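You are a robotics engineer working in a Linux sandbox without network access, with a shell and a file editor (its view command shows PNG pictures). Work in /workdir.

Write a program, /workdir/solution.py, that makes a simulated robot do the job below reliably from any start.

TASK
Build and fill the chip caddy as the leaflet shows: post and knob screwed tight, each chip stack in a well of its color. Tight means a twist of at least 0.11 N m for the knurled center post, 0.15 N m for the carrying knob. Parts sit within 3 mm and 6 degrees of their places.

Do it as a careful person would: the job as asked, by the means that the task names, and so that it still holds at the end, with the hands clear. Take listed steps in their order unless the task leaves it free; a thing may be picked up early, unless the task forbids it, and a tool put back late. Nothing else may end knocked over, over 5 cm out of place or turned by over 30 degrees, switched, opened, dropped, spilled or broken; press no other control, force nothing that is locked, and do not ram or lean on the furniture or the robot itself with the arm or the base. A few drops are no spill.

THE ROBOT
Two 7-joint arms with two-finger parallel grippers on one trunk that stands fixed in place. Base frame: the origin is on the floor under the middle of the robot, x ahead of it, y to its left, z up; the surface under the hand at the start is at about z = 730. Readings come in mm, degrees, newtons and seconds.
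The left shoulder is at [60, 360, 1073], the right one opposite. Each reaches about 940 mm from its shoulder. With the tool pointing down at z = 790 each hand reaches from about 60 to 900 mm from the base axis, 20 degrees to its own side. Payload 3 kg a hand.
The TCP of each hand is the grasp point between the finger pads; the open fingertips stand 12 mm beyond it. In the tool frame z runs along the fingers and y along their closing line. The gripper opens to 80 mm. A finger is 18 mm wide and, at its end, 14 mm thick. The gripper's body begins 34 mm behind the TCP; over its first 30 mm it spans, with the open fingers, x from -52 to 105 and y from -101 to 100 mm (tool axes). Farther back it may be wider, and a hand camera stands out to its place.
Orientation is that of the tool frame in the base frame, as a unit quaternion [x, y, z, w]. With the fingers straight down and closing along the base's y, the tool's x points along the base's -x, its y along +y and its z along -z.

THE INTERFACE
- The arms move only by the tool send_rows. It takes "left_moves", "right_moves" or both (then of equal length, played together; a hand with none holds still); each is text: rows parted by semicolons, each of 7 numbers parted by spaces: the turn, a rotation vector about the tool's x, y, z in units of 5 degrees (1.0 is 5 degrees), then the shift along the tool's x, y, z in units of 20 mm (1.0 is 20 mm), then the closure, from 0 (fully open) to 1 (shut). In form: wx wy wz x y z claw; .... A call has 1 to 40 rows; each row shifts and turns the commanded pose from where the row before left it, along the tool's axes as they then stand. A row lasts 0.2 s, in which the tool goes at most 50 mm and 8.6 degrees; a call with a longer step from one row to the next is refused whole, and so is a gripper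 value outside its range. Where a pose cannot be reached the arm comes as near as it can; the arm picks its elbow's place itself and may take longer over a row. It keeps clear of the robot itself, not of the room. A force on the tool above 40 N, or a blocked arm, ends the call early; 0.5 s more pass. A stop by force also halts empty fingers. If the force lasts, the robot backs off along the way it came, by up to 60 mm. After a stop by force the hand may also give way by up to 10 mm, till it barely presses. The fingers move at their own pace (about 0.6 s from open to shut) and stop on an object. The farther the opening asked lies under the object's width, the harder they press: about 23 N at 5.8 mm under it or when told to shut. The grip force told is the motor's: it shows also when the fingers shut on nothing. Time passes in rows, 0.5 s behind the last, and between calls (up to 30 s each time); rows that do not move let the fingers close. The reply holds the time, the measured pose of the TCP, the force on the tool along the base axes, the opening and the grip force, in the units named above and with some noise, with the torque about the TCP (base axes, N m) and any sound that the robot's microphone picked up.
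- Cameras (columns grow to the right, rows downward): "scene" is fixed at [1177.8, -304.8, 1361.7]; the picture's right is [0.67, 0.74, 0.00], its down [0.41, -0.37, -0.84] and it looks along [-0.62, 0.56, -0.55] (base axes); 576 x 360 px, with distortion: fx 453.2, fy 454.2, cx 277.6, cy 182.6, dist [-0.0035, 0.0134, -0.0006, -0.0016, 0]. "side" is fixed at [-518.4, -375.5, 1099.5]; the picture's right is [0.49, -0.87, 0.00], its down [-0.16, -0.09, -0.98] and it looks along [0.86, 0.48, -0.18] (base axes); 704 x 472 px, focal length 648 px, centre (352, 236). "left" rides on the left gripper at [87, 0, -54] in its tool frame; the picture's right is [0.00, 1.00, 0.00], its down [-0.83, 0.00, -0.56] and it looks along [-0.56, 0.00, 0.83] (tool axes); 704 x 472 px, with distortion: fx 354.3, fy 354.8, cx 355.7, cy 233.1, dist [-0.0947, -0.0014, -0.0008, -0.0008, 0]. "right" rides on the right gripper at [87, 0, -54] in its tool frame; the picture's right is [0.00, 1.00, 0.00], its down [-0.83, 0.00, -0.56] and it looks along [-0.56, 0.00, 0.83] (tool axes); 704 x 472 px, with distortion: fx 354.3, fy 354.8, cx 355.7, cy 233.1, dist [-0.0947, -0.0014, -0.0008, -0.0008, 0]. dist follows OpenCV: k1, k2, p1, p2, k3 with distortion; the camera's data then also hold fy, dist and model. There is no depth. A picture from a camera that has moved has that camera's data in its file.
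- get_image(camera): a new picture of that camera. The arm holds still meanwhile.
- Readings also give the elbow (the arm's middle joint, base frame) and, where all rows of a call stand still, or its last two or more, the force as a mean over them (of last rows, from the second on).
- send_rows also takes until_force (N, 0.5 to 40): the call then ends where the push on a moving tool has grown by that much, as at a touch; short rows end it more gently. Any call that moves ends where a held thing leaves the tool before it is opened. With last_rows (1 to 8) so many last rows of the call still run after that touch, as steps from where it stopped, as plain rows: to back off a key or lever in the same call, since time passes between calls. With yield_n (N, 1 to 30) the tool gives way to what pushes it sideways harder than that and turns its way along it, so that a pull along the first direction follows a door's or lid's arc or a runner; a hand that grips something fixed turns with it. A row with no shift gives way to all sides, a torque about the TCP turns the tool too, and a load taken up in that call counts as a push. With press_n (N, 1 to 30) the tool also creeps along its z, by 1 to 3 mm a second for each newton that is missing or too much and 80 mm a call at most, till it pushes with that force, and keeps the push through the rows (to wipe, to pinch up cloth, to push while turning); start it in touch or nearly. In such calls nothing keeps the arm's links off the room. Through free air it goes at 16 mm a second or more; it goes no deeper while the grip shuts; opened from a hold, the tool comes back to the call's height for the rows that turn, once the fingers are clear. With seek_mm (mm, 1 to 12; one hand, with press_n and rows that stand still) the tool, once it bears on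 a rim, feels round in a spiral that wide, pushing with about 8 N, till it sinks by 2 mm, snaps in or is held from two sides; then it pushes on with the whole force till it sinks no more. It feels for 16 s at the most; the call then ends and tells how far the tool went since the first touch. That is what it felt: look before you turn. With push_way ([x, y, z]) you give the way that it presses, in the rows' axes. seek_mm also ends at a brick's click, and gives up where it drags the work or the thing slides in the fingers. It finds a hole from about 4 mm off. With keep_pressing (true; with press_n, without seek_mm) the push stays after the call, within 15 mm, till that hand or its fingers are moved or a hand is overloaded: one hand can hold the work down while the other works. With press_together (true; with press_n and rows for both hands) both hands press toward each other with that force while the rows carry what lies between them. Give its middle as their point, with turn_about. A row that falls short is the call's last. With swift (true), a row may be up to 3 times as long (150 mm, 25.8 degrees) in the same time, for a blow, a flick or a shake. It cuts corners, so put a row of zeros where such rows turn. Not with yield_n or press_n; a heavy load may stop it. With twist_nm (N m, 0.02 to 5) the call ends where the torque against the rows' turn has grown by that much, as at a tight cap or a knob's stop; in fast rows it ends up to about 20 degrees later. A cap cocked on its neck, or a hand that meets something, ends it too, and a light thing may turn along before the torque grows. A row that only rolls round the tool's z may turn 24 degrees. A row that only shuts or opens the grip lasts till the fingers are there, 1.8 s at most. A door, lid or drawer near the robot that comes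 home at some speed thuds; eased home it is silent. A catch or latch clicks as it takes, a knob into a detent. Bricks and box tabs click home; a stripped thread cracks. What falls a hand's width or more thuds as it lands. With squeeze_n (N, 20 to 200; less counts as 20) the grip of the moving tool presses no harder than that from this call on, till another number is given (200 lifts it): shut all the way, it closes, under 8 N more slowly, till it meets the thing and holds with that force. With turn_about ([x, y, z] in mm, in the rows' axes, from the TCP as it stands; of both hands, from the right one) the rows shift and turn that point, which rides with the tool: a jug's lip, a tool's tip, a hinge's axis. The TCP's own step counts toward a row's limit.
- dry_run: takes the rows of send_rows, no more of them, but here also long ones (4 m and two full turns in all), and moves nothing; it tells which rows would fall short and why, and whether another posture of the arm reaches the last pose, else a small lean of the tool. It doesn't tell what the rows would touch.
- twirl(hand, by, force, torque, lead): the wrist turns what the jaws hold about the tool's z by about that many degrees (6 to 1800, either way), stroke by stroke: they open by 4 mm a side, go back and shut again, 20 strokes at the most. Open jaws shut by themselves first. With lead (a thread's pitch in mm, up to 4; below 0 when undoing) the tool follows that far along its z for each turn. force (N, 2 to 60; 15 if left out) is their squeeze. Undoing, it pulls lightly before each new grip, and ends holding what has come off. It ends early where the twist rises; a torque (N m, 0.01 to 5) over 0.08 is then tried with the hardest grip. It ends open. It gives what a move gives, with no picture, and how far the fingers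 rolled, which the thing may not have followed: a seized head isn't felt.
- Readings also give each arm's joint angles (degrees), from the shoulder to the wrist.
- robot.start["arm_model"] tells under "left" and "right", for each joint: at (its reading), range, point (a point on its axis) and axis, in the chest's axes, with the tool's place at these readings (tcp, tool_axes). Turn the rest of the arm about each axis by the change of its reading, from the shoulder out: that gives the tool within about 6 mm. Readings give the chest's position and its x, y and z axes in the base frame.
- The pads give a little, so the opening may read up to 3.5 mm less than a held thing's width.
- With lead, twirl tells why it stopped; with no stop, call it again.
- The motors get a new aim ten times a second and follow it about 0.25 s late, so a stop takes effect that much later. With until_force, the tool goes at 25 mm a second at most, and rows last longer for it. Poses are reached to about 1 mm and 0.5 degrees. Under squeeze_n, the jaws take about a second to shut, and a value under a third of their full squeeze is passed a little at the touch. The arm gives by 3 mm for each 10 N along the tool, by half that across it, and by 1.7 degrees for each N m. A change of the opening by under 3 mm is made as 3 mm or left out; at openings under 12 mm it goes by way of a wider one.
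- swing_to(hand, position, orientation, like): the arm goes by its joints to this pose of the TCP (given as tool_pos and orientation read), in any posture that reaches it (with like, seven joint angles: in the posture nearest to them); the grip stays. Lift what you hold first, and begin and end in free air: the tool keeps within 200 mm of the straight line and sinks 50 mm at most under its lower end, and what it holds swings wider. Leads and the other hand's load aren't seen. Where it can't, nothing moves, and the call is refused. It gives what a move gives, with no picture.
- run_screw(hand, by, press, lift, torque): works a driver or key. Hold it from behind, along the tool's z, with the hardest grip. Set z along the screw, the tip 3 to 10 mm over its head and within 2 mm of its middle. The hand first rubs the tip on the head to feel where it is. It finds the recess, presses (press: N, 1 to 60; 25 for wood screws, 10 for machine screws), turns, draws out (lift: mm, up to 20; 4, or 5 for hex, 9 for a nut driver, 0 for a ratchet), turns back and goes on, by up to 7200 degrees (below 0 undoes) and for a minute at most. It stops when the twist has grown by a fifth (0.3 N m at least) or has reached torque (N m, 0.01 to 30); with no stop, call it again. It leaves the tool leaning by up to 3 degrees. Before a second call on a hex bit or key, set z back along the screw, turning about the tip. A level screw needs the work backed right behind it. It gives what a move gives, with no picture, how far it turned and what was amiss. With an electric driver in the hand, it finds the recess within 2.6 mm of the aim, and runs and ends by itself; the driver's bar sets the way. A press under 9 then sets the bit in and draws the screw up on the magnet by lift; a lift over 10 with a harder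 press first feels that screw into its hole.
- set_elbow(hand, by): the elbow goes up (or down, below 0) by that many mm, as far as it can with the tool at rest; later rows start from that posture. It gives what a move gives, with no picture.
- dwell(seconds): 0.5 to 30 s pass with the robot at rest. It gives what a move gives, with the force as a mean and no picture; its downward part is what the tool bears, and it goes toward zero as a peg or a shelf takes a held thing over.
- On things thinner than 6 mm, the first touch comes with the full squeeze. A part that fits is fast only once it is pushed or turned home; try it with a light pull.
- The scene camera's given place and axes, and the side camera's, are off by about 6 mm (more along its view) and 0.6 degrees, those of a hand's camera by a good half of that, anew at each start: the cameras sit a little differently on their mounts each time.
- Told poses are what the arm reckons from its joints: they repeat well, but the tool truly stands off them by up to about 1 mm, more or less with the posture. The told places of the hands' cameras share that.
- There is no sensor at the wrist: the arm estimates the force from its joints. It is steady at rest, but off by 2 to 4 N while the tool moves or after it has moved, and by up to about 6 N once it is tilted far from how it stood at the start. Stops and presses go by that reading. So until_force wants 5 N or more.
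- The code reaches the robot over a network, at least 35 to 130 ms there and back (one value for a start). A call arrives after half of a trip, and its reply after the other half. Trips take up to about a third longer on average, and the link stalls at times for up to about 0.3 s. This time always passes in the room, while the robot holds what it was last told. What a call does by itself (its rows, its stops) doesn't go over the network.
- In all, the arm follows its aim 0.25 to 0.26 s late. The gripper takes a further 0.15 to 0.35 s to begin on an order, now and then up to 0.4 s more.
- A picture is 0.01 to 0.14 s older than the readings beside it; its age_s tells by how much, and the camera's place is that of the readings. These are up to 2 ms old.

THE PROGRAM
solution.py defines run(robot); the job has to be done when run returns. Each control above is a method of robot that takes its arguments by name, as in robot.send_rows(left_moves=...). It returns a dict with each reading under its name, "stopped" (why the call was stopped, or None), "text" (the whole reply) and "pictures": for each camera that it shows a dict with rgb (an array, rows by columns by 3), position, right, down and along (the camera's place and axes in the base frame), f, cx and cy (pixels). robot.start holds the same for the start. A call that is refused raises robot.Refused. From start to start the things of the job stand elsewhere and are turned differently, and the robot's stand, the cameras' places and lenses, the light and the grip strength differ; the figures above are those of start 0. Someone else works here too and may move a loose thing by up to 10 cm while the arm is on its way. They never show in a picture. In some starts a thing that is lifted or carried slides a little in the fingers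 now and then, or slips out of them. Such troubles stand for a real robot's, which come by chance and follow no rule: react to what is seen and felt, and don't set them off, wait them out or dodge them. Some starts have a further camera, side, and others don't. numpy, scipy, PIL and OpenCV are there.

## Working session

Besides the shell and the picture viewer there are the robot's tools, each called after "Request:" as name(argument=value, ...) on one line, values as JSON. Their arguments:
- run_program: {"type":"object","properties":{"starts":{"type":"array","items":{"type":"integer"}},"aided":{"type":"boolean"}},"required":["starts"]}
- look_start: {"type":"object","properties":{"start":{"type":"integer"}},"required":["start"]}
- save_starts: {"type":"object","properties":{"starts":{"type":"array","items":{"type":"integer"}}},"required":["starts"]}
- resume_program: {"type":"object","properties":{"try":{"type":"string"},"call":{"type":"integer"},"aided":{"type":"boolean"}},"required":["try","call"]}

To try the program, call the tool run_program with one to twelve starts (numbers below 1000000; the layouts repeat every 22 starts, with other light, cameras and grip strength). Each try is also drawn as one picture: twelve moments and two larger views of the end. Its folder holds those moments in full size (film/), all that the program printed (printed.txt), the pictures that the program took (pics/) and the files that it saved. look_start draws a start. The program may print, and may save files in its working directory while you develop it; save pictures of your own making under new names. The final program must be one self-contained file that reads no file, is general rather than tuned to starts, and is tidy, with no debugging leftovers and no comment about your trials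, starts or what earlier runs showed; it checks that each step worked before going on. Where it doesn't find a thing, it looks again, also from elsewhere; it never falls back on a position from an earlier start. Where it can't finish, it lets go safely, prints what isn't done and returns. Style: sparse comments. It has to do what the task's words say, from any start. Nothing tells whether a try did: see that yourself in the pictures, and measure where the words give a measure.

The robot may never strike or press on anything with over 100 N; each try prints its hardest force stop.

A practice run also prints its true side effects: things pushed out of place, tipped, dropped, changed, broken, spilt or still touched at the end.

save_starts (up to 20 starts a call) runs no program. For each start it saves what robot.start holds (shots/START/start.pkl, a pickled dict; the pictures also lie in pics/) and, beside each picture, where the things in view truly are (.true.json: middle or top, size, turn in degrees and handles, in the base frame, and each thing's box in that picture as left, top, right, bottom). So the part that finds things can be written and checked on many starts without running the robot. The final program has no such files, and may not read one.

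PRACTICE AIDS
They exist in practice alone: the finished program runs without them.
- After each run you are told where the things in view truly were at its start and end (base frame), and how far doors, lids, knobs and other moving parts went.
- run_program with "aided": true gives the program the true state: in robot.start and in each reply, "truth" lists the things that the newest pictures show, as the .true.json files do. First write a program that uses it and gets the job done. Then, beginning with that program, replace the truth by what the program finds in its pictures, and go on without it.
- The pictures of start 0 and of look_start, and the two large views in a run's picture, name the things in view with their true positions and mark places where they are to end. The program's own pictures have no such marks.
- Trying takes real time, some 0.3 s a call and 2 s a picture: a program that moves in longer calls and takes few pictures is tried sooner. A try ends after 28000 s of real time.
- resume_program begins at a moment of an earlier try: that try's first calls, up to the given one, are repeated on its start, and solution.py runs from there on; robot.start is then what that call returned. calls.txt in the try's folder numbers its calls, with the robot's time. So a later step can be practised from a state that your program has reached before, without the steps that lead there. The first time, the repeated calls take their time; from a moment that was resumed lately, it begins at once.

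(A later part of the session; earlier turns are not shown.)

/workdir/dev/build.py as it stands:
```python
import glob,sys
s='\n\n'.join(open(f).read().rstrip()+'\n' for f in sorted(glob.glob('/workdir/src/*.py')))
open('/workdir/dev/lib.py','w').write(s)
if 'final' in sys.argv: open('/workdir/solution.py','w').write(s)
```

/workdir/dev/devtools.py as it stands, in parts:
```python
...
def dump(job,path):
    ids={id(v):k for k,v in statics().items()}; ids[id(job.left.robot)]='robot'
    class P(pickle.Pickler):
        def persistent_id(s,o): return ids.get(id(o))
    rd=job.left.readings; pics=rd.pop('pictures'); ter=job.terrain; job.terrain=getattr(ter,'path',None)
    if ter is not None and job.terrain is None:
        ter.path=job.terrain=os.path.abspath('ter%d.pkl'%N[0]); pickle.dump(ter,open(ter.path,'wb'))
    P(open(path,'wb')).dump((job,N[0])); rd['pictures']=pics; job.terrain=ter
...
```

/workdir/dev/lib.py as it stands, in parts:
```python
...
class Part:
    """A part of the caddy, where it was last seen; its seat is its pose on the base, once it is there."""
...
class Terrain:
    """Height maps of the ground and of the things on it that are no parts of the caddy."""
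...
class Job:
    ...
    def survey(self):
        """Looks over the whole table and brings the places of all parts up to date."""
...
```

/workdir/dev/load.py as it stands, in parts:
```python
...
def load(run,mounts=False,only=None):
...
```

```bash
cd /workdir; cat src/65_moves.py
```

```text
# ---------------------------------------------------------------- planning

PAD, PAD_MIDDLE = 8.5, 3.5  # half the size of a finger's pad, and its place along the tool
GAPE, RELEASE = 10, 6  # how much wider than a part the fingers are before they take it, and after they let go
HOVER = 70  # from how far above a part the hand looks at it

# For each shape: the heights at which the pads may hold it, how far past its axis they may reach instead of all the
# way, the height of its balance point, and a cost per mm from there.
GRIPS = {STACK: ((42, 54, 64, 70, 76), (8,), 41.5, 0.03), DECK: ((45, 58, 68, 75, 80), (7.5,), 44.5, 0.015),
         PILLAR: ((25, 30, 34, 37), (6, 4.5), 25.5, 0), POST: ((12, 18, 25, 29, 33.8, 47, 58), (10, 8, 4.5), 20, 0.04),
         KNOB: ((27, 51, 53.5), (9, 5), 35, 0), PLATE: ((16.5,), (), 3, 0)}

# Ways to hold a part: the tool's poses in its frame, the widths held, how much wider the fingers come, and the costs.
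Grasps = namedtuple("Grasps", "poses widths gapes costs")


def one_grasp(place, width):
    return Grasps(place[None], np.array([width]), np.array([GAPE]), np.zeros(1))


@lru_cache
def grasps_of(shape, fine):
    heights, bites, balance, weight = GRIPS[shape]
    flat = shape is DECK
    leans = (12, 25, 38, 45, 52, 58, 64, 70, 76, 82, 90, 100, 115, 135) if fine else (15, 30, 45, 60, 75, 90)
    leans = [0] if shape is PLATE else [0, *leans, *np.negative(leans)]
    sides = (0, 90) if flat else range(0, 180, 15) if shape is PLATE else (0,)
    found = []
    for side, lean, height in itertools.product(sides, leans, heights):
        sine, cosine = np.abs([np.sin(np.radians(lean)), np.cos(np.radians(lean))])
        solid = next(solid for solid in shape.solids if solid[2] < height < solid[3])
        width = 2 * solid[5 if flat and side == 0 else 4]
        axis = np.outer(np.arange(solid[2], solid[3], 0.25), UP)
        deepest = PAD * (sine + cosine)
        for bite in [deepest] + [bite for bite in bites if bite < deepest - 1 and abs(lean) > 35]:
            pads = pose(turn(Y, lean) @ DOWN, ((deepest - bite) * np.sign(lean), 0, height))
            tool = pose(turn(UP, side)) @ pads @ pose(p=-PAD_MIDDLE * UP)
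            touching = 0.25 * np.sum(np.abs(carry(inverse(pads), axis)).max(1) < PAD)
            if touching > 8 and shape.distance(carry(tool, np.r_[HAND, finger_points(width + 2)])).min() > 0.5:
                cost = (4 * ramp(touching, 16, 8) ** 2 + (flat and side == 0) + weight * abs(height - balance) * (0.2 + sine)
                        + (bite < deepest) * (3 * ramp(bite, 11, 6) ** 2 + 3 * ramp(bite, 6, 4.5)))
                found += [(tool, width, GAPE, cost), (tool, width, GAPE / 2, cost + 4)][:1 + (fine and abs(lean) > 70)]
    return Grasps(*map(np.array, zip(*found)))


class Access:
    """For each grasp of a part at a place, the best tool pose and posture of each arm, and their cost."""

    def __init__(self, part, room, arms, picking, grasps, step=7.5, whim=None, among=True):
        self.part, self.grasps = part, grasps
        frame, spins = part.place, np.arange(0.0, 360, 180 if part.shape in (DECK, PLATE) else step)
        if len(spins) > 2 and part.tilt > 2:
            frame = pose(along(frame[:3, 2], UP), frame[:3, 3])
        frames = frame @ pose(turn(UP, spins))
        if picking and part.reversible:
            frames = np.concatenate([frames, frames @ part.shape.reversal])
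        tools = frames[None] @ grasps.poses[:, None]
        tilt = angle(tools[..., :3, 2], -UP)
        roll = np.abs(angle(tools[..., :3, 1], UP) - 90)
        cost = np.where((tilt < 92) & (roll < 24) & np.reshape(among, (-1, 1)),
                        (0.5 if picking else 1) * (tilt / 45) ** 2 + roll / 8, np.inf)
        if whim:
            cost += whim(cost.shape)
        own = np.zeros(room.terrain.SIZE, np.float32)
        if picking:
            room.terrain.stamp(own, part.body)
        openings = grasps.widths + (grasps.gapes if picking else RELEASE)
        for opening in np.unique(openings):
            chosen = np.argwhere(np.isfinite(cost) & (openings == opening)[:, None])
            for some in np.array_split(chosen, len(chosen) // 300 + 1):
                cost[tuple(some.T)] += room.crowding(tools[tuple(some.T)], opening, own)

        # Poses that differ by only a few mm share one look at the arm's posture.
        chosen = np.isfinite(cost)
        keys = np.c_[tools[chosen][:, :3, :2].reshape(-1, 6) * 50, tools[chosen][:, :3, 3] / 12].round()
        _, first, alike = np.unique(keys, axis=0, return_index=True, return_inverse=True)
        distinct, self.ways = tools[chosen][first], {}
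        for arm in arms:
            joints, total = np.zeros(cost.shape + (7,)), cost.copy()
            found, strain = arm.postures(distinct, room, step=10)

            # Close to the shoulder the hand may be unable to rise.
            cramped = np.flatnonzero(np.isfinite(strain) & ((found[:, 3] > 135) | (found[:, 5] < 0)))
            higher, _ = arm.postures(moved(distinct[cramped], (HOVER + 20) * UP), room, found[cramped], 10)
            strain[cramped[np.abs(higher - found[cramped]).max(1) > 50]] = np.inf
            joints[chosen] = found[alike]
            total[chosen] += strain[alike] + 0.35 * (arm.side == "right")
            best = np.arange(len(cost)), total.argmin(1)
            self.ways[arm] = total[best], tools[best], joints[best]
        self.costs = np.min([way[0] for way in self.ways.values()], 0) + grasps.costs
        self.cost = self.costs.min()


class Transfer:
    """The best way to take a part from one place and put it at another with one arm."""

    def __init__(self, source, target):
        self.part, self.target, self.cost = source.part, target.part, np.inf
        poses, widths, gapes, costs = source.grasps
        for arm, (picking, picks, pick_joints) in source.ways.items():
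            putting, puts, put_joints = target.ways[arm]
            total = picking + putting + costs
            k = total.argmin()
            if total[k] < self.cost:
                self.cost, self.arm, self.grasp, self.width, self.gape = total[k], arm, poses[k], widths[k], gapes[k]
                self.pick, self.pick_joints, self.put, self.put_joints = picks[k], pick_joints[k], puts[k], put_joints[k]


def cheapest(transfers):
    return min(transfers, key=lambda transfer: transfer.cost, default=None)


class Planner:
    """Chooses the next move: a part to its seat, or to a spot where it is easier to take, or out of the way."""

    EASY, DETOUR, HARD = 7.0, 3.0, 19.0

    def __init__(self, terrain, parts, arms, setbacks):
        self.terrain, self.parts, self.arms = terrain, parts, arms
        self.room = lru_cache(4)(lambda *gone: Room(terrain, [part for part in parts if part not in gone]))
        random = np.random.default_rng(setbacks)
        self.whim = (lambda shape: random.random(shape) * min(setbacks, 4)) if setbacks else None

    def access(self, part, picking, fine, gone, among=True):
        return Access(part, self.room(*gone), self.arms, picking, grasps_of(part.shape, fine),
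                      7.5 if fine and (picking or part.seat is not None) else 15, self.whim, among)

    def source(self, part, fine, *gone):
        return self.access(part, True, fine, (part, *gone))

    def shift(self, source, rest, fine):
        """The cheapest transfer to a free spot."""
        transfer = Transfer(source, self.access(rest, False, fine, (source.part,), np.isfinite(source.costs)))
        transfer.cost += self.risk(rest)
        return transfer

    def risk(self, rest):
        """The cost of the chance that a part topples, or rolls off the table."""
        if rest.shape is DECK or rest.tilt < 45:
            return 1.5 * (rest.shape is PILLAR)
        way = rest.centre + np.outer(np.arange(-70, 71, 7), unit(np.cross(rest.place[:3, 2], UP)))
        return 1 + 4 * np.any(~self.terrain.firm[self.terrain.cells(way)])

    def spots(self, part, count, spared=None):
        """Points of bare ground within easy reach, with as much space around them as there is."""
        terrain = self.terrain
        points = grid(*(np.arange(*ends, 12.0) for ends in TABLE.T), [0])
        points[:, 2] = terrain.level[terrain.cells(points)]
        tall = cv2.distanceTransform((terrain.fixed < terrain.level + 40).astype(np.uint8), cv2.DIST_L2, 5)
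        space = tall[terrain.cells(points)] * terrain.CELL - 30
        for other in self.parts:
            if other is not part:
                radius = np.hypot(*(other.body - other.centre)[:, :2].T).max() + (90 if other is spared else 0)
                space = np.minimum(space, np.hypot(*(points - other.centre)[:, :2].T) - radius)
        reach = np.min([np.hypot(*(points - arm.linkage.shoulder)[:, :2].T) + 60 * (arm.side == "right")
                        for arm in self.arms], 0)
        bare = terrain.room[terrain.cells(points)] - part.shape.radius
        merit = (np.minimum(space, 90) + np.minimum(bare, 30) - ((reach - 520) / 35) ** 2
                 + 20 * (points[:, 2] > points[:, 2].min()))
        merit[(bare < 8) | (space < part.shape.radius + 25) | (reach > 780)] = -np.inf
        while count and np.isfinite(merit.max()):
            spot = points[merit.argmax()]
            merit[np.linalg.norm(points - spot, axis=1) < 60] = -np.inf
            count -= 1
            yield spot

    def rests(self, part, lying, count, spared=None):
        """The part as it would stand, or lie, at a few free spots."""
        headings = range(0, 180 if part.reversible else 360, 45) if lying or part.shape is DECK else (0,)
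        for spot, heading in itertools.product(self.spots(part, count, spared), headings):
            rest = Part(part.name, pose(turn(UP, heading) @ turn(X, lying * (80 if part.shape is KNOB else 90))))
            rest.place = moved(rest.place, spot - (*rest.centre[:2], rest.lowest))
            if np.ptp(self.terrain.level[self.terrain.cells(rest.body)]) < 1:
                yield rest

    def placing(self, arm, targets):
        """For the part as the arm holds it: the first of the targets that it can go to, the tool's pose and joints."""
        part = arm.load
        standing, lying = (self.rests(part, lying, 5) for lying in (False, True))
        for target in itertools.chain(targets, standing, sorted(lying, key=self.risk)):
            (cost,), (tool,), (joints,) = Access(target, self.room(part), [arm], False,
                                                 one_grasp(arm.grasp, arm.opening)).ways[arm]
            if np.isfinite(cost):
                return target, tool, joints
        raise Trouble(f"there is no place to put the {part.name}")

    def aside(self, source, fine, spared=None):
        """The cheapest transfer of a part to any free spot."""
        for lying in (False, True) if np.isfinite(source.cost) else ():
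            best = cheapest(self.shift(source, rest, fine) for rest in self.rests(source.part, lying, 4, spared))
            if best and np.isfinite(best.cost):
                return best
        return None

    def detour(self, source, targets, fine, limit):
        """The first move of the cheapest way to a seat by way of free spots, and the cost of the whole way."""
        part, best, stands = source.part, None, []
        for rest in self.rests(part, False, 4):
            plain = self.source(rest, False, part)
            onward = min(Transfer(plain, target(False)).cost for target in targets) + self.risk(rest) + self.DETOUR
            if onward + source.cost < limit:
                stands.append((self.access(rest, False, fine, (part,)), onward))
        for stand, onward in stands:
            first = Transfer(source, stand)
            if first.cost + onward < limit:
                best, limit = first, first.cost + onward
        ends = stands + [(target(fine), 0) for target in targets]
        for rest in self.rests(part, True, 4) if fine and part.tilt > 45 and ends else ():
            if source.cost + self.risk(rest) + 2 * self.DETOUR < limit:
                first = self.shift(source, rest, fine)
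                if first.cost + 2 * self.DETOUR < limit:
                    again = self.source(rest, fine, part)
                    cost = first.cost + self.DETOUR + min(Transfer(again, end).cost + onward for end, onward in ends)
                    if cost < limit:
                        best, limit = first, cost
        return best, limit

    def clearing(self, part, depth=2):
        """A transfer that takes one of the part's neighbours out of the hand's way."""
        near = sorted((other for other in self.parts if other is not part and other.shape.size < 100
                       and other.seat is None and np.linalg.norm(other.centre - part.centre) < 190),
                      key=lambda other: -np.linalg.norm(other.centre - part.centre))
        limit = self.source(part, True, *near).cost + 3
        if not np.isfinite(limit):
            return None
        for other in near:
            rest = [gone for gone in near if gone is not other]
            if self.source(part, True, *rest).cost < limit:
                near = rest
        for fine in (False, True):
            best = cheapest(filter(None, (self.aside(self.source(other, fine), fine, part) for other in near)))
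            if best:
                return best
        return cheapest(filter(None, (self.clearing(other, depth - 1) for other in near if depth)))

    def next_move(self, parts, seats):
        """The next transfer toward filling the seats with the parts."""
        best, least = None, np.inf
        gone = parts if len(parts) == 1 else ()
        targets = [lru_cache(partial(self.access, seat, False, gone=gone)) for seat in seats]
        for fine in (False, True):
            sources = [self.source(part, fine) for part in parts]
            table = [[Transfer(source, target(fine)) if source.part.name == seat.name else None
                      for seat, target in zip(seats, targets)] for source in sources]
            pairs = linear_sum_assignment([[min(t.cost, 20) if t else 99 for t in row] for row in table])
            direct = cheapest(filter(None, (table[i][j] for i, j in zip(*pairs))))
            if direct.cost < least:
                best, least = direct, direct.cost
            for source in sorted(sources, key=lambda source: source.cost):
                if least > self.EASY and source.cost + self.DETOUR + 2 < least:
                    own = [target for seat, target in zip(seats, targets) if seat.name == source.part.name]
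                    first, least = self.detour(source, own, fine, least)
                    best = first or best
            if least < self.EASY:
                break
        if least > self.HARD:
            best = cheapest(filter(None, map(self.clearing, parts))) or best
        if best is None:
            raise Trouble(f"there is no way to bring the {parts[0].name} to its place")
        return best
```

```bash
cd /workdir; cat src/70_job.py
```

```text
# ---------------------------------------------------------------- the job

def seats_of(name, height, places=((0, 0, 0),)):
    return [(name, pose(p=at + height * UP)) for at in places]


def wells_of(*colours):
    return [(f"{colour} stack", pose(p=at - WELL_DEPTH * UP)) for colour, at in WELLS if colour in colours]


# The steps of the leaflet: the parts of each, with their poses on the base.
STEPS = [seats_of("post", 0), seats_of("pillar", -PEG, SOCKETS), seats_of("plate", PILLAR_BODY),
         seats_of("deck", -POCKET_DEPTH, POCKETS), wells_of("red", "white"), wells_of("blue", "green"),
         seats_of("knob", 59)]

# How far above its seat a part first meets the caddy, and below what height it has gone in.
ENTRIES = {POST: (13, 9), PILLAR: (8, 3.5), PLATE: (34, 3.5), DECK: (48.4, 3.5), STACK: (48.4, 3.5), KNOB: (10, 7)}

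# The twist in N m for each screwed part, with a margin over what counts as tight, and where and how wide it is held.
SCREWS = {POST: (0.16, 38, 23.4), KNOB: (0.2, 53.5, 37.4)}

PARKS = {"left": (330, 360, 1290), "right": (380, -450, 1100)}


class Job:
    def __init__(self, robot):
        readings = dict(robot.start)
        self.left, self.right = self.arms = [Arm(robot, side, readings) for side in ("left", "right")]
        self.parts, self.tight = [], []
        self.terrain = self.ground = None
        self.setbacks = self.surveys = 0

    @property
    def base(self):
        return self.parts[0]

    @property
    def planner(self):
        return Planner(self.terrain, self.parts, self.arms, self.setbacks)

    def vacancies(self, step):
        return [Part(name, self.base.place @ seat, seat) for name, seat in step
                if not any(part.seat is seat for part in self.parts)]

    def slack(self, step):
        """The parts of this step that are on their threads but not yet tight."""
        return [part for part in self.parts for _, seat in step
                if part.seat is seat and part.shape in SCREWS and part not in self.tight]

    # ------------------------------------------------------------ getting about

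    def travel(self, arm, goal, joints=None):
        """Brings the hand to a pose in free air: straight up, over everything, and straight down."""
        room = self.terrain and Room(self.terrain, [part for part in self.parts if part is not arm.load])
        if joints is None:
            (joints,), (cost,) = arm.postures(goal[None], room)
            if not np.isfinite(cost):
                raise Trouble(f"the {arm.side} hand cannot reach that pose")
        if not room and arm.swing(goal, joints):
            return
        for attempt in range(4 if room else 0):
            route = Router(arm, room, self.ground, attempt).route(goal, joints)
            if route:
                if route[0].tool[2, 3] > arm.pose[2, 3] + 2:
                    arm.go(route[0].tool)
                if all(arm.swing(*stop) for stop in route[1:]):
                    return arm.go(goal, step=20) if route[-1].tool[2, 3] > goal[2, 3] + 1 else None
        raise Trouble(f"there is no clear way for the {arm.side} hand")

    def park(self, arm):
        goal = pose(DOWN, PARKS[arm.side])
        if apart(arm.pose, goal)[0] > 10:
            self.travel(arm, goal)

    def make_room_for(self, arm):
        self.park(self.right if arm is self.left else self.left)

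    # ------------------------------------------------------------ looking

    def pictures(self, arm, stations):
        """Pictures from those of the stations (eye, target, heading) that the arm can get to."""
        views = []
        for station in stations:
            try:
                self.travel(arm, arm.aimed(*station))
            except Trouble:
                continue
            views.append(arm.picture())
        return views

    def glances(self, arm, point, count):
        """Pictures of a point from above, from sides as far apart as the arm allows."""
        outward = unit((point - arm.linkage.shoulder) * (1, 1, 0))
        turns = turn(UP, np.arange(0.0, 360, 30)) @ DOWN
        R = np.concatenate([turn(np.cross(outward, UP), lean) @ turns for lean in (0, 25)])
        tools = pose(R, point - 125 * R[:, :, 2])
        room = Room(self.terrain, self.parts)
        joints, cost = arm.postures(tools, room)
        cost[room.gap(carry(tools, np.concatenate([HAND, finger_points(80)])), 16) < 15] = np.inf
        eyes, views = (tools @ arm.camera)[:, :3, 3], []
        while len(views) < count and np.isfinite(cost.min()):
            k = cost.argmin()
            self.travel(arm, tools[k], joints[k])
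            views.append(arm.picture())
            cost += 4 * ramp(np.linalg.norm(eyes - eyes[k], axis=1), 140, 0)
        return views

    def survey(self):
        """Looks over the whole table and brings the places of all parts up to date."""
        left, right = self.arms
        shift = np.array([(0, 0, 0), (25, -30, -25), (-20, -15, -10)][self.surveys % 3])
        self.surveys += 1
        rows = ((310, (330, 200, 70)), (480, (-20, 100, 220, 340)), (640, (330, 210, 90)))
        self.make_room_for(left)
        left.open_to(80)
        views = self.pictures(left, [(shift + (x, y, 1140), (x + 110, y, 740), X) for x, ys in rows for y in ys]
                              + [(shift + (880, y, 1130), (820, y, 740), -X) for y in (130, 240, 350)])
        self.find_caddy(views)
        centre = self.base.place[:3, 3]
        views += self.pictures(left, [(centre + eye, centre, heading) for eye, heading in (
            ((0, 20, 280), -Y), ((0, 0, 280), X), ((-150, 0, 230), X), ((-40, -150, 230), Y + 0.3 * X))])
        self.calibrate(left, views)

        self.make_room_for(right)
        right.open_to(80)
        more = self.pictures(right, [(centre + eye, centre, heading) for eye, heading in (
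            ((-80, -80, 260), X), ((-150, -60, 230), X), ((-40, -170, 230), Y + 0.3 * X))]
            + [(shift + (x, -130, 1080), (x + 110, -50, 740), X) for x in (500, 660)]
            + [(shift + (870, y, 1080), (810, y + 60, 740), -X) for y in (-130, -20)])
        self.calibrate(right, more)
        self.take_stock(views + more)
        self.terrain = Terrain(views + more, self.ground, self.parts)

    def find_caddy(self, views):
        """Finds the base, wherever it stands now."""
        if self.parts and self.track_caddy(views, 4):
            return
        level = self.base.place[2, 3] if self.parts else TABLE_HEIGHT + MAT + BASE_HEIGHT
        self.parts = self.parts or [Part("base", None, np.eye(4))]
        guide = self.guide
        rough = spot_base(views, level) if guide is self.base else spot_plate(views, level + PILLAR_BODY)
        if guide.place is not None and guide.place[:3, 0] @ rough[:3, 0] < 0:
            rough = rough @ pose(turn(UP, 180))
        place, _ = fit(guide.shape, rough, views, [10, 10, 3, 0.01, 0.01, 5], reaches=(8, 5, 3))
        self.set_caddy(place @ inverse(guide.seat))
        if self.ground and not self.track_caddy(views, 3):
            raise Trouble("the base was not found")

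    def calibrate(self, arm, views):
        """Learns from the base's outline how a camera sits on its hand, and from its wells the camera's white."""
        if arm.white is None:
            doubt = 5 if arm is self.left else 1
            place, quality = fit(BASE, self.base.place, views, [doubt, doubt, doubt / 2, 0.01, 0.01, doubt / 3],
                                 reaches=(6, 4, 3, 2, 1.2, 1, 1), arm=arm)
            if quality < 0.4:
                arm.mount = np.eye(4)
                raise Trouble("the base was not found")
            arm.white = white_of(views, place)
            for view in views:
                view.mask_fingers()
            if arm is self.left:
                self.base.place, self.ground = place, place[2, 3] - BASE_HEIGHT - MAT

    @property
    def guide(self):
        """The part that shows best where the caddy stands."""
        return next((part for part in self.parts if part.shape is PLATE and part.seat is not None), self.base)

    def set_caddy(self, place):
        change = self.base.place is not None and place @ inverse(self.base.place)
        for part in self.parts:
            if part.seat is not None:
                part.place = place if part is self.base else change @ part.place

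    def track_caddy(self, views, doubt):
        """Follows small shifts of the caddy; tells whether it was seen."""
        guide = self.guide
        others = [part for part in self.parts if part is not guide and part is not self.base]
        reaches = [r for r in (12, 9, 6, 4, 2.5) if r <= 1.5 * doubt] + [1.5, 1, 1]
        place, guide.quality = fit(guide.shape, guide.place, views, [doubt, doubt, 0.5, 0.01, 0.01, doubt / 1.5],
                                   others, reaches)
        if guide.quality > 0.4:
            self.set_caddy(place @ inverse(guide.place) @ self.base.place)
        return guide.quality > 0.4

    def is_there(self, part, views, doubt):
        """Fits the part anew, if the views show it near its place."""
        before = part.place
        refine(part, views, self.parts, self.ground, doubt)
        if is_shown(part, views, self.parts):
            return True
        part.place = before
        return False

    def is_seated(self, seat, views):
        """Whether the views show a part of the right kind in this seat."""
        home = self.base.place @ seat.seat
        others = [part for part in self.parts if part.seat is not seat.seat and not part.overlaps(seat)]
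        raised = 4 * (seat.shape in SCREWS and seat not in self.tight)
        seat.place, seat.quality = fit(seat.shape, moved(home, raised * UP), views, [1.5, 1.5, 3, 1.5, 1.5, 1.5],
                                       others, (4, 2.5, 1.5, 1, 1))
        off = seat.centre - carry(home, seat.shape.middle[None])[0]
        return (is_shown(seat, views, others) and seat.offset(home)[1] < 5
                and np.hypot(*off[:2]) < 2.6 and off[2] < 2.9 + 1.5 * raised)

    def take_stock(self, views):
        """Keeps the parts that are still where they were, and looks for the others."""
        for part in self.parts[1:]:
            if part.seat is None:
                there = self.is_there(part, views, 3)
            else:
                there = self.guide is not self.base and part.shape in (POST, PILLAR) or self.is_seated(part, views)
            if not there:
                self.parts.remove(part)
        for step in STEPS:
            self.parts += [seat for seat in self.vacancies(step) if self.missing(seat.name) and self.is_seated(seat, views)]
            if self.vacancies(step):
                break
        if self.missing("plate"):
            plate = Part("plate", spot_plate(views, self.ground + MAT))
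            if self.is_there(plate, views, 4):
                self.parts.append(plate)
        for least in (0.56, 0.5, 0.45):
            names = [name for name in KINDS if self.missing(name) and name != "plate"]
            if names:
                finder = Finder(views, TABLE, self.ground, self.parts, names)
                for name in names:
                    finder.find(name, self.missing(name), least)
        for part in self.parts:
            if part.seat is None:
                refine(part, views, self.parts, self.ground, 1.5)

    def missing(self, name):
        return KINDS[name][2] - sum(part.name == name for part in self.parts)

    def check_surroundings(self, view):
        """Makes sure that the loose parts which the view shows well have not been moved."""
        for part in self.parts:
            if (part.seat is None and part is not view.arm.load and np.linalg.norm(part.centre - view.eye) < 320
                    and sightings(part, [view], self.parts)[0] > 0.7 and colouring(part, [view], self.parts) < 0.15
                    and fit(part.shape, part.place, [view], [1.5] * 6, set(self.parts) - {part})[1] < 0.5):
                raise Trouble(f"the {part.name} is no longer where it was")

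    def track_load(self, view):
        """Finds how the held part sits between the fingers."""
        arm, part = view.arm, view.arm.load
        others = [other for other in self.parts if other is not part]
        start, axes = view.tool @ inverse(arm.grasp), view.tool[:3, :3]
        place, part.quality = fit(part.shape, start, [view], [2, 0.5, 2, 0.7, 2, 1.5], others, (2.5, 1.5, 1, 0.7), axes)
        if part.quality < 0.6:
            for slide, swing in itertools.product((0, 6, 13), (0, -12, 12)):
                trial = moved(view.tool @ pose(turn(Y, swing)) @ inverse(arm.grasp), -slide * UP)
                found = fit(part.shape, trial, [view], [5, 0.5, 5, 0.7, 10, 2], others, (6, 4, 2.5, 1.5, 1, 0.7), axes)
                if found[1] > part.quality + 0.08:
                    place, part.quality = found
        if part.quality > 0.35:
            arm.grasp, part.place = inverse(place) @ view.tool, place

    # ------------------------------------------------------------ handling

    def reach_for(self, arm, part, tool, joints, opening):
        """Puts the open fingers around a part; tells the tool's pose there, or None if the part has shifted."""
        self.make_room_for(arm)
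        self.travel(arm, moved(tool, HOVER * UP), joints)
        arm.open_to(80)
        view, before = arm.picture(), part.place
        if not self.is_there(part, [view], 2.5) and not self.is_there(part, self.glances(arm, part.centre, 3), 5):
            raise Trouble(f"the {part.name} is no longer where it was")
        self.check_surroundings(view)
        if np.any(part.offset(before) > (5, 7)):
            return None
        tool = part.place @ inverse(before) @ tool
        if np.any(apart(arm.pose, view.tool) > 3):
            self.travel(arm, moved(tool, HOVER * UP), joints)
        arm.claw = 1 - opening / 80
        arm.go(moved(tool, HOVER * UP))
        arm.open_to(opening)
        if not arm.feel(moved(tool, -UP), 3.5):
            raise Trouble(f"the hand met something on its way to the {part.name}")
        return tool

    def take(self, transfer):
        """Picks up the part; tells whether it did."""
        arm, part = transfer.arm, transfer.part
        tool = self.reach_for(arm, part, transfer.pick, transfer.pick_joints, transfer.width + transfer.gape)
        if tool is None:
            return False
        arm.open_to(0)
        if abs(arm.opening - transfer.width) > 4:
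            arm.open_to(transfer.width + transfer.gape)
            raise Trouble(f"the fingers did not get hold of the {part.name}")
        arm.load, arm.grasp = part, transfer.grasp @ inverse(tool) @ arm.pose
        arm.go(moved(arm.pose, 35 * UP), step=10)
        self.track_load(arm.picture())
        return True

    def tool_for(self, arm, target):
        """The tool's pose, near its present one, that has the held part at the target."""
        now, goal = arm.pose @ inverse(arm.grasp), target.place
        spin = angle_about(goal[:3, 2], goal[:3, 0], now[:3, 0])
        return goal @ pose(turn(UP, 180 * round(spin / 180) if target.shape in (DECK, PLATE) else spin)) @ arm.grasp

    def put(self, arm, target, tool=None, joints=None):
        """Puts the held part in a seat or on a free spot, or, if it now sits too badly for that, on another spot."""
        part = arm.load
        for _ in range(4):
            if tool is None:
                target, tool, joints = self.planner.placing(arm, [target] if target else [])
            entry, inside = ENTRIES[part.shape] if target.seat is not None else (0, 3)
            self.travel(arm, moved(tool, (entry + 20) * UP), joints)
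            view, planned = arm.picture(), tool
            self.track_load(view)
            if target.seat is not None:
                if not self.track_caddy([view], 1.5) and not self.track_caddy([view], 8):
                    raise Trouble("the caddy is no longer where it was")
                target.place = self.base.place @ target.seat
            self.check_surroundings(view)
            tool = self.tool_for(arm, target)
            if np.any(apart(tool, planned) > (7, 5)):
                tool = None
            elif self.lower(arm, tool, entry, inside, target.seat is not None):
                break
        else:
            raise Trouble(f"the {part.name} did not go into its place")
        arm.open_to(arm.opening + RELEASE)
        arm.go(moved(arm.pose, HOVER * UP), step=15)
        arm.open_to(80)
        self.confirm(arm, part, target)

    def lower(self, arm, tool, entry, inside, searching):
        """Lowers the held part till it bears; on a rim, tries a little to each side. Tells whether it went in."""
        arm.go(moved(tool, (entry + 4) * UP), within=0.9)
        for offset in np.concatenate([np.zeros((1, 3)), 0.8 * circle(6), 1.6 * circle(8, 15)])[:15 if searching else 1]:
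            if offset.any():
                arm.go(moved(tool, offset + (arm.pose[2, 3] - tool[2, 3] + 2) * UP), within=0.9)
            if arm.feel(moved(tool, offset - 4 * UP), 4 + inside, gently=60):
                return True
        arm.go(moved(arm.pose, (tool[2, 3] + entry + 20 - arm.pose[2, 3]) * UP), step=10)
        return False

    def confirm(self, arm, part, target):
        """Makes sure that a part that was let go is where it should be."""
        part.seat = target.seat
        for look in (lambda: [arm.picture()], lambda: self.glances(arm, part.centre, 3)):
            views = look()
            if target.seat is None:
                if self.is_there(part, views, 4):
                    return
            elif self.track_caddy(views, 2) and self.is_seated(part, views):
                return
        raise Trouble(f"the {part.name} did not stay where it was put")

    def tighten(self, part):
        """Screws down a part that sits on its thread."""
        least, height, width = SCREWS[part.shape]
        grasps = one_grasp(pose(DOWN, (0, 0, height + PAD_MIDDLE)), width)
        room = Room(self.terrain, [other for other in self.parts if other is not part])
        ways = Access(part, room, self.arms, True, grasps).ways
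        arm = min(ways, key=lambda arm: ways[arm][0][0])
        (cost,), (tool,), (joints,) = ways[arm]
        if not np.isfinite(cost):
            raise Trouble(f"there is no room to turn the {part.name}")
        tool = self.reach_for(arm, part, tool, joints, width + GAPE)
        if tool is None:
            return
        tool = pose(along(-UP, tool[:3, 0]), tool[:3, 3])
        if part.shape is POST:
            # The palm has to clear the post's shaft, or it would turn the post back between strokes.
            arm.feel(moved(tool, -11 * UP), 0)
            tool[2, 3] = arm.pose[2, 3] + 2.5
        twist = arm.screw(tool, least)
        arm.go(moved(arm.pose, HOVER * UP), step=15)
        arm.open_to(80)
        if twist < least:
            raise Trouble(f"the {part.name} did not get tight")
        self.tight.append(part)
        views = self.glances(arm, part.centre, 3)
        if not (self.track_caddy(views, 6) and self.is_seated(part, views)):
            self.tight.remove(part)
            raise Trouble(f"the {part.name} is not down on its seat")
        print(f"The {part.name} is tight at {twist:.2f} N m.")

    # ------------------------------------------------------------ the steps

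    def advance(self, step):
        """Makes one move toward finishing a step."""
        seats = self.vacancies(step)
        if not seats:
            return self.tighten(self.slack(step)[0])
        parts = [part for part in self.parts if part.seat is None and any(part.name == seat.name for seat in seats)]
        if not parts:
            raise Trouble(f"the {seats[0].name} was not found")
        transfer = self.planner.next_move(parts, seats)
        if self.take(transfer):
            self.put(transfer.arm, transfer.target, transfer.put, transfer.put_joints)

    def withdraw(self, arm):
        """Puts down what the hand holds, lets go, and lifts the hand clear."""
        if arm.load:
            try:
                self.put(arm, None)
            except Trouble:
                pass
        if arm.load:
            arm.feel(moved(arm.pose, (self.ground - arm.pose[2, 3]) * UP), 0)
        if arm.pose[2, 3] < (self.ground or 0) + 200:
            arm.open_to(min(arm.opening + RELEASE, 80))
            arm.move(moved(arm.pose, min(self.ground + 200 - arm.pose[2, 3], 90) * UP), 15)
        arm.open_to(80)

    def unfinished(self):
        return [step for step in STEPS if not self.parts or self.vacancies(step) or self.slack(step)]

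    def build(self):
        """Works through the steps; after a setback it looks over the table anew."""
        informed, moves = self.terrain is not None, 0
        while self.setbacks < 12 and moves < 70:
            try:
                if not informed:
                    self.survey()
                    informed = True
                if not self.unfinished():
                    return
                moves += 1
                self.advance(self.unfinished()[0])
            except Trouble as trouble:
                print(f"Setback: {trouble}.")
                informed = False
                self.setbacks += 1
                for arm in self.arms:
                    self.withdraw(arm)

    def finish(self):
        self.build()
        for arm in self.arms:
            self.park(arm)
        for step in self.unfinished():
            print("Not done:", ", ".join(name for name, _ in step))


def run(robot):
    Job(robot).finish()
```

```bash
cd /workdir; cat dev/devtools.py dev/t_find.py dev/t_plan.py dev/t_case2.py dev/load.py dev/res.sh dev/lg.sh dev/look.py
```

```text
import numpy as np, json, time, os, pickle, traceback
import lib
np.set_printoptions(suppress=True,precision=1,linewidth=170)
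N=[0]
def log(*a):
    with open('log.txt','a') as f: print(*a,file=f)
def statics():
    d={'shape:'+k:getattr(lib,k) for k in('BASE','PLATE','POST','PILLAR','KNOB','STACK','DECK')}
    d.update({'seat:%d:%d'%(i,j):s for i,st in enumerate(lib.STEPS) for j,(_,s) in enumerate(st)}); return d
def dump(job,path):
    ids={id(v):k for k,v in statics().items()}; ids[id(job.left.robot)]='robot'
    class P(pickle.Pickler):
        def persistent_id(s,o): return ids.get(id(o))
    rd=job.left.readings; pics=rd.pop('pictures'); ter=job.terrain; job.terrain=getattr(ter,'path',None)
    if ter is not None and job.terrain is None:
        ter.path=job.terrain=os.path.abspath('ter%d.pkl'%N[0]); pickle.dump(ter,open(ter.path,'wb'))
    P(open(path,'wb')).dump((job,N[0])); rd['pictures']=pics; job.terrain=ter
def restore(path,robot=None):
    d=statics(); d['robot']=robot
    class U(pickle.Unpickler):
        def persistent_load(s,k): return d[k]
    job,n=U(open(path,'rb')).load(); N[0]=n
    if job.terrain: job.terrain=pickle.load(open(job.terrain,'rb'))
    job.left.readings['pictures']={}
    if robot: job.left.readings.update(robot.start)
    return job
def six(T): return np.r_[T[:3,3],lib.rotation_vector(T[:3,:3])]
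TRUTH=[]
def instrument():
    orig=lib.Arm.call
    def call(s,control,**a):
        t=time.time(); err=None; r=s.readings
        try: st=orig(s,control,**a)
        except lib.Trouble as e:
            err=e; st=str(e)
        if err is None or 'refused' not in st: N[0]+=1
        o={k:v for k,v in a.items() if not k.endswith('_moves') and k not in('like','orientation','hand','position','camera')}
        n=sum(v.count(';')+1 for k,v in a.items() if k.endswith('_moves'))
        if control=='get_image':
            if 'truth' in r: TRUTH[:]=r['truth']
            with open('views.jsonl','a') as f: f.write(json.dumps(dict(n=N[0],side=s.side,opening=s.opening,camera=s.camera.tolist(),mount=s.mount.tolist(),white=None if s.white is None else s.white.tolist(),truth=r.get('truth')))+'\n')
            log(f" {N[0]} {s.side[0]} pic")
        else:
            extra=[x[:150] for x in r['text'].split('\n') if x and not x.startswith(('left_','right_','chest','time','left joints','right joints','stopped','truth'))]
            log(f" {N[0]} {s.side[0]} {control[:5]} n{n} {o or ''} t{r['time']:.0f} p={np.array(s.reading('tool_pos'))} F={s.reading('ft_force')} {'Tz=%s '%s.reading('torque')[2] if 'press_n' in a or 'squeeze_n' in a else ''}w={s.opening}/{s.reading('grip_force')} {(st or '')[:75]} {extra or ''} ({time.time()-t:.0f}s)")
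        if err: raise err
        return st
    lib.Arm.call=call
    pic=lib.Arm.picture
    def picture(s):
        v=pic(s); v.n=N[0]; return v
    lib.Arm.picture=picture
    def note(kind,p,views,before,ok,others):
        tr=[np.array(x['centre'])-p.centre for x in TRUTH if 'centre' in x and x['name'].split()[-1]==p.name.split()[-1] or x['name']=='caddy base'==p.name]
        e=min(tr,key=np.linalg.norm) if tr else ''
        col=lib.colouring(p,views,others) if views and all(v.arm.white is not None for v in views) else -1
        if len(views)<6 or not ok: log(f"   {kind} {p.name} {ok} q{p.quality:.2f} col{col:.2f} c={p.centre} tilt{p.tilt:.1f} moved={p.centre-lib.carry(before,p.shape.middle[None])[0]} {p.offset(before)[1]:.1f}deg err={e}")
        with open('fits.jsonl','a') as f: f.write(json.dumps(dict(kind=kind,name=p.name,views=[v.n for v in views],place=p.place.tolist(),before=before.tolist(),q=p.quality))+'\n')
    J=lib.Job
    def wrap(name,fn):
        o=getattr(J,name); setattr(J,name,lambda s,*a,**k:fn(o,s,*a,**k))
    def is_there(o,s,p,views,d):
        b=p.place; ok=o(s,p,views,d); note('there',p,views,b,ok,s.parts); return ok
    def is_seated(o,s,p,views):
        b=s.base.place@p.seat; ok=o(s,p,views); note('seated',p,views,b,ok,s.parts); return ok
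    def track_caddy(o,s,views,d):
        p=s.guide; b=p.place; ok=o(s,views,d); note('caddy',p,views,b,ok,s.parts); return ok
    def track_load(o,s,view):
        p=view.arm.load; b=p.place; o(s,view); note('load',p,[view],b,True,s.parts)
    def take(o,s,t):
        g=t.grasp
        log(f"TAKE {t.part.name} {t.part.centre} tilt{t.part.tilt:.0f} {t.arm.side} cost{t.cost:.1f} lean{lib.angle_about(lib.Y,-lib.UP,g[:3,2]):.0f} h{(g@[0,0,3.5,1])[2]:.0f} tilts {lib.angle(t.pick[:3,2],-lib.UP):.0f}/{lib.angle(t.put[:3,2],-lib.UP):.0f} -> {'seat' if t.target.seat is not None else 'spot'} {t.target.centre}")
        return o(s,t)
    def lower(o,s,arm,tool,*a):
        ok=o(s,arm,tool,*a); log(f"   LOWER {ok} off={arm.pose[:3,3]-tool[:3,3]}"); return ok
    def advance(o,s,step):
        dump(s,'ck%d.pkl'%N[0]); log('CHECKPOINT',N[0],'clock %.0f'%(time.time()-T0))
        if STOP(s,step): raise Stop
        try: return o(s,step)
        except lib.Trouble as e:
            log('TROUBLE',e,[f.name for f in traceback.extract_tb(e.__traceback__) if 'lib' in f.filename]); raise
    def withdraw(o,s,arm):
        if s.setbacks>MAXSET[0]: raise Stop
        return o(s,arm)
    for k,f in dict(is_there=is_there,is_seated=is_seated,track_caddy=track_caddy,track_load=track_load,take=take,lower=lower,advance=advance,withdraw=withdraw).items(): wrap(k,f)
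class Stop(Exception): pass
T0=time.time(); MAXSET=[3]
def STOP(s,step): return False
from load import *
from lib import *
import time
NM={'brass pillar':'pillar','purple card deck':'deck','guide plate':'plate','caddy base':'base'}
res={}
for s in [int(a) for a in sys.argv[1:] if a!='-v'] or STARTS:
    vs,arms,T=survey(s); t=time.time()
    g=T[2,3]-29; base=Part('base',T); plate=Part('plate',spot_plate(vs,T[2,3]-20)); refine(plate,vs,[base],g,3); known=[base,plate]
    t0=time.time()-t; passes=0
    for least in (0.56,0.5,0.45):
        miss={n:k[2]-sum(p.name==n for p in known) for n,k in KINDS.items()}; miss={n:c for n,c in miss.items() if c}
        if not miss: break
        F=Finder(vs,TABLE,g,known,miss); passes+=1
        for n,c in miss.items(): F.find(n,c,least)
    for p in known[2:]: refine(p,vs,known,g,1.5)
    t1=time.time()-t; ter=Terrain(vs,g,known); print('passes',passes,end=' ')
    im=heat(ter.fixed,720,1000); im=(im*(1-0.6*(ter.litter*(ter.fixed<745))[...,None])).astype(np.uint8); im[ter.room>25]//=2; im[ter.room>25]+=100
    for p in known: im[ter.cells(carry(p.place,p.shape.edges[:,:3]))]=255
    save(im[80:560,180:700][::-1,::-1],'t%d'%s); pickle.dump(ter,open('/workdir/dev/ter%d.pkl'%s,'wb'))
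    tr=truth(s); line=''
    for p in known[1:]:
        c=[np.array(x['centre'])-p.centre for x in tr if NM.get(x['name'],x['name'].replace(' chip',''))==p.name]
        e=min(np.linalg.norm(x) for x in c) if c else -1
        if e>3 or p.quality<0.6: line+=' %s:%.1f/%.2f/%.0f'%(p.name[:3],e,p.quality,p.tilt)
    print(s,len(known),'t %.1f %.1f %.1f'%(t0,t1,time.time()-t),line)
    res[s]=[(p.name,p.place) for p in known]
    save(tile([overlay(v,[(p.shape,p.place) for p in known],col=(0,255,255)) for v in (vs[4],vs[9],vs[11],vs[-2])],2),'f%d'%s)
    pickle.dump(res[s],open('/workdir/dev/found%d.pkl'%s,'wb'))

from load import *
from lib import *
import time
def arms_of(s):
    st=pickle.load(open('/workdir/shots/%d/start.pkl'%(s%22),'rb')); return [Arm(None,x,st) for x in('left','right')]
def desc(t):
    g=t.grasp; return '%s c%.1f lean%.0f h%.0f tilts %.0f/%.0f'%(t.arm.side[0],t.cost,angle_about(Y,-UP,g[:3,2]) if abs(g[1,2])<.01 else angle(-UP,g[:3,2]),(g@[0,0,3.5,1])[2],angle(t.pick[:3,2],-UP),angle(t.put[:3,2],-UP))
def world(s):
    parts=[Part(*p) for p in pickle.load(open('/workdir/dev/found%d.pkl'%s,'rb'))]
    return parts,pickle.load(open('/workdir/dev/ter%d.pkl'%s,'rb')),arms_of(s)
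if __name__=='__main__':
  for s in [int(a) for a in sys.argv[1:]] or STARTS:
    parts,ter,arms=world(s); T=parts[0].place; parts[0].seat=np.eye(4); print('==',s)
    st=lambda *k:[(c+' stack',pose(p=a-8.4*UP)) for c,a in WELLS if c in k]
    steps=[[('post',pose(p=(0,0,5)))],[('pillar',pose(p=a-8*UP)) for a in SOCKETS],[('plate',pose(p=35*UP))],[('deck',pose(p=a-8.4*UP)) for a in POCKETS],st('red','white'),st('blue','green'),[('knob',pose(p=63*UP))]]
    t=time.time(); line=''
    for step in steps:
        seats=[Part(n,T@l,l) for n,l in step]; n=0
        while seats and n<12:
            n+=1; t0=time.time()
            cand=[p for p in parts if p.seat is None and any(p.name==x.name for x in seats)]
            try: x=Planner(ter,parts,arms,0).next_move(cand,seats)
            except Trouble as e:
                print('   FAIL',e,[p.centre.round() for p in cand]); parts=[p for p in parts if p not in cand]; break
            if x.cost>6 or x.target.seat is None: print('  ',x.part.name,x.part.centre.round(),'t%.0f'%x.part.tilt,desc(x),'->','seat' if x.target.seat is not None else '%s t%.0f'%(x.target.centre.round(),x.target.tilt),'%.0fs'%(time.time()-t0))
            else: line+=' %s:%.1f%s'%(x.part.name[:3],x.cost,x.arm.side[0])
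            x.part.place=x.target.place; x.part.seat=x.target.seat
            if x.target in seats: seats.remove(x.target)
    print('  ',line,'%.0fs'%(time.time()-t),flush=True)
from t_plan import *
for a in sys.argv[1:]:
    s,x,y=map(int,a.split(',')); parts,ter,arms=world(s); parts[0].seat=np.eye(4)
    p=min(parts,key=lambda p:np.hypot(*(p.centre[:2]-(x,y))))
    P=Planner(ter,parts,arms,0); src=P.source(p,True); G=src.grasps
    print('==',s,p.name,len(G.poses),'grasps; base',parts[0].centre)
    lean=np.array([angle_about(Y,-UP,g[:3,2]) for g in G.poses]).round().astype(int)
    def show(l,acc):
        for arm,(c,_,_) in acc.ways.items():
            c=c+G.costs*(l=='src'); print('  ',l,arm.side[0],' '.join('%d:%.0f'%(k,c[lean==k].min()) for k in np.unique(lean) if np.isfinite(c[lean==k].min())))
    show('src',src)
    for r in P.rests(p,False,3): print('   stand',r.centre); show('   ',P.target(r,True,p))
    print('   lying',[r.centre.round() for r in P.rests(p,True,2)][::4])
import sys,glob,json,re,os
sys.path.insert(0,'/workdir/dev')
import numpy as np, cv2, lib
np.set_printoptions(suppress=True,precision=2,linewidth=170)
class FakeArm:
    def __init__(s,side): s.side=side; s.mount=np.eye(4)
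def rundir(run):
    g=glob.glob('/workdir/runs/%s'%run) or glob.glob('/workdir/runs/%s*'%run); return g[0]
def load(run,mounts=False,only=None):
    d=rundir(run); fs=[f for f in sorted(glob.glob(d+'/pics/*.png'),key=lambda f:int(os.path.basename(f).split('_')[0])) if '/000_' not in f]
    meta=[json.loads(l) for l in open(d+'/views.jsonl')]
    fs=fs[len(fs)-len(meta):]
    arms={s:FakeArm(s) for s in('left','right')}; vs=[]
    for f,m in zip(fs,meta):
        a=arms[m['side']]; a.opening=m['opening']; a.camera=np.array(m['camera'])
        if mounts: a.mount=np.array(m['mount'])
        if only is not None and m['n'] not in only: continue
        j=json.load(open(f[:-4]+'.json')); j['rgb']=cv2.imread(f)[:,:,::-1]
        v=lib.View(j,a); v.file=f; v.n=m['n']; vs.append(v)
    return vs,arms
def save(im,n='m'): cv2.imwrite('/workdir/v/%s.png'%n,np.ascontiguousarray(np.clip(im,0,255).astype(np.uint8)[:,:,::-1] if im.ndim==3 else np.clip(im,0,255).astype(np.uint8)))
def tile(ims,cols):
    h=max(i.shape[0] for i in ims); w=max(i.shape[1] for i in ims)
    out=np.zeros((h*((len(ims)+cols-1)//cols),w*cols,3),np.uint8)
    for k,i in enumerate(ims): out[k//cols*h:k//cols*h+i.shape[0],k%cols*w:k%cols*w+i.shape[1]]=i if i.ndim==3 else i[...,None]
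    return out
def truth(start):
    seen=[]
    for f in glob.glob('/workdir/shots/%d/pics/*.true.json'%(start%22)):
        for t in json.load(open(f))['things']:
            if not any(s['name']==t['name'] and s['centre']==t['centre'] for s in seen): seen.append(t)
    return seen
def heat(h,lo,hi): return cv2.applyColorMap(np.clip((np.nan_to_num(h,nan=lo)-lo)/(hi-lo)*255,0,255).astype(np.uint8),cv2.COLORMAP_TURBO)[:,:,::-1]*np.isfinite(h)[...,None].astype(np.uint8)
def overlay(v,items,s=1,col=(255,255,0)):
    im=cv2.resize(v.rgb,None,fx=s,fy=s,interpolation=cv2.INTER_CUBIC)
    for shape,T in items:
        P,_=shape.outline(lib.carry(lib.inverse(T),v.eye[None])[0])
        for u in (v.project(lib.carry(T,P))+.5)*s-.5:
            x,y=int(round(u[0])),int(round(u[1]))
            if 0<=x<im.shape[1] and 0<=y<im.shape[0]: im[y,x]=col
    return im
def crop(v,shape,T,size=200,others=(),mm=None):
    c=lib.carry(T,shape.middle[None])[0]; u=v.project(c); r=(mm or shape.size*1.25)*v.focal[0]/np.linalg.norm(c-v.eye)*1.15; s=size/2/r
    M=np.array([[s,0,size/2-u[0]*s],[0,s,size/2-u[1]*s]]); im=cv2.warpAffine(v.rgb,M,(size,size),flags=cv2.INTER_CUBIC)
    for sh,TT,col in [(shape,T,(0,255,255))]+[(a,b,(255,0,255)) for a,b in others]:
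        P,_=sh.outline(lib.carry(lib.inverse(TT),v.eye[None])[0])
        for q in v.project(lib.carry(TT,P))*s+M[:,2]:
            x,y=int(round(q[0])),int(round(q[1]))
            if 0<=x<size and 0<=y<size: im[y,x]=col
    return im
STARTS=tuple(range(22,44))
import pickle
def survey(s):
    vs,arms=load('01[23]_start%d'%s); T,arms['left'].mount,arms['right'].mount=pickle.load(open('/workdir/dev/calib.pkl','rb'))[s]
    for v in vs: v.mask_fingers()
    for a in arms.values(): a.white=lib.white_of([v for v in vs if v.arm is a],T)
    return vs,arms,T

COL=dict(brass=(255,200,0),wood=(130,70,20),black=(90,90,90),purple=(200,0,255),red=(255,0,0),green=(0,255,0),blue=(0,80,255),white=(255,255,255),mat=(60,50,20),table=(0,50,60))
def classes(v): return np.clip(sum(m[...,None]*np.array(COL[k]) for k,m in v.materials.items()),0,255).astype(np.uint8)
#!/bin/bash
# res.sh RUN CK [maxset] [stopexpr]: solution.py resumes from that checkpoint
d=$(ls -d /workdir/runs/$1*)
cat > /workdir/solution.py <<F
import sys; sys.path.insert(0,'/workdir/dev')
import lib, devtools as D
from lib import *
def run(robot):
    D.instrument(); D.STOP=lambda s,step: ${4:-False}
    job=D.restore('$d/ck$2.pkl',robot); D.MAXSET[0]=job.setbacks+${3:-1}
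    try: job.finish()
    except D.Stop: print('stopped')
F
cd /workdir; python3 dev/build.py
#!/bin/bash
# lg.sh RUN [from] [to]: compact log
awk -v a=${2:-0} -v b=${3:-99999} '{ if ($1 ~ /^[0-9]+$/) n=$1; if (n>=a && n<=b) print }' /workdir/runs/$1*/log.txt | grep -v " pic$" | sed -e 's/stopped in row \([0-9]*\) ([a-z]* hand): /STOP\1 /' -e 's/the force on the tool changed by as much.*(/touch (/' -e "s/{'until_force': 6}/U/" -e 's/send_ //' -e 's/  */ /g' | cut -c1-${W:-170}
"""look.py RUN n1 n2 ... : pictures of these calls with the fits made on them"""
from load import *
from lib import *
run=sys.argv[1]; args=sys.argv[2:]; zoom='z' in args; ns=[int(a) for a in args if a!='z']
vs,_=load(run,mounts=True,only=ns); fits=[json.loads(l) for l in open(rundir(run)+'/fits.jsonl')]
meta={m['n']:m for m in map(json.loads,open(rundir(run)+'/views.jsonl'))}
ims=[]
for v in vs:
    v.arm.mount=np.array(meta[v.n]['mount'])
    fs=[f for f in fits if v.n in f['views'] and len(f['views'])<6]
    it=[(KINDS[f['name']][0],np.array(f['place'])) for f in fs]
    if zoom:
        it.sort(key=lambda x:x[0].size); ims.append(crop(v,*it[0],470,it[1:],mm=it[0][0].size*1.5))
    else: ims.append(overlay(v,it,col=(0,255,255)))
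save(tile(ims,min(len(ims),3 if zoom else 2)))
```

```bash
cd /workdir; python3 dev/build.py; cd dev; export OMP_NUM_THREADS=1 OPENBLAS_NUM_THREADS=1
cat > t_ter.py <<'E'
from load import *
from lib import *
for s in map(int,sys.argv[1:]):
    vs,arms,T=survey(s); known=[Part(*p) for p in pickle.load(open('/workdir/dev/found%d.pkl'%s,'rb'))]
    ter=Terrain(vs,T[2,3]-29,known); pickle.dump(ter,open('/workdir/dev/ter%d.pkl'%s,'wb')); print(s,ter.firm.mean(),flush=True)
E
time (python3 t_ter.py $(seq 22 32) > /tmp/a.txt 2>&1 & python3 t_ter.py $(seq 33 43) > /tmp/b.txt 2>&1; wait); cat /tmp/a.txt /tmp/b.txt | tr '\n' ' '
```

```text
22 0.21748602150537635 23 0.21890537634408602 24 0.22031397849462367 25 0.2149956989247312 26 0.21553548387096774 27 0.21179139784946235 28 0.21600860215053763 29 0.21423440860215054 30 0.20811827956989248 31 0.215847311827957 32 0.21853118279569891 33 0.21064731182795698 34 0.21070752688172042 35 0.20822365591397848 36 0.2142967741935484 37 0.21463870967741935 38 0.21148172043010752 39 0.21534408602150537 40 0.21523225806451612 41 0.21321505376344085 42 0.20387741935483872 43 0.21118279569892473 
real	1m16.805s
user	2m25.307s
sys	0m4.744s
```

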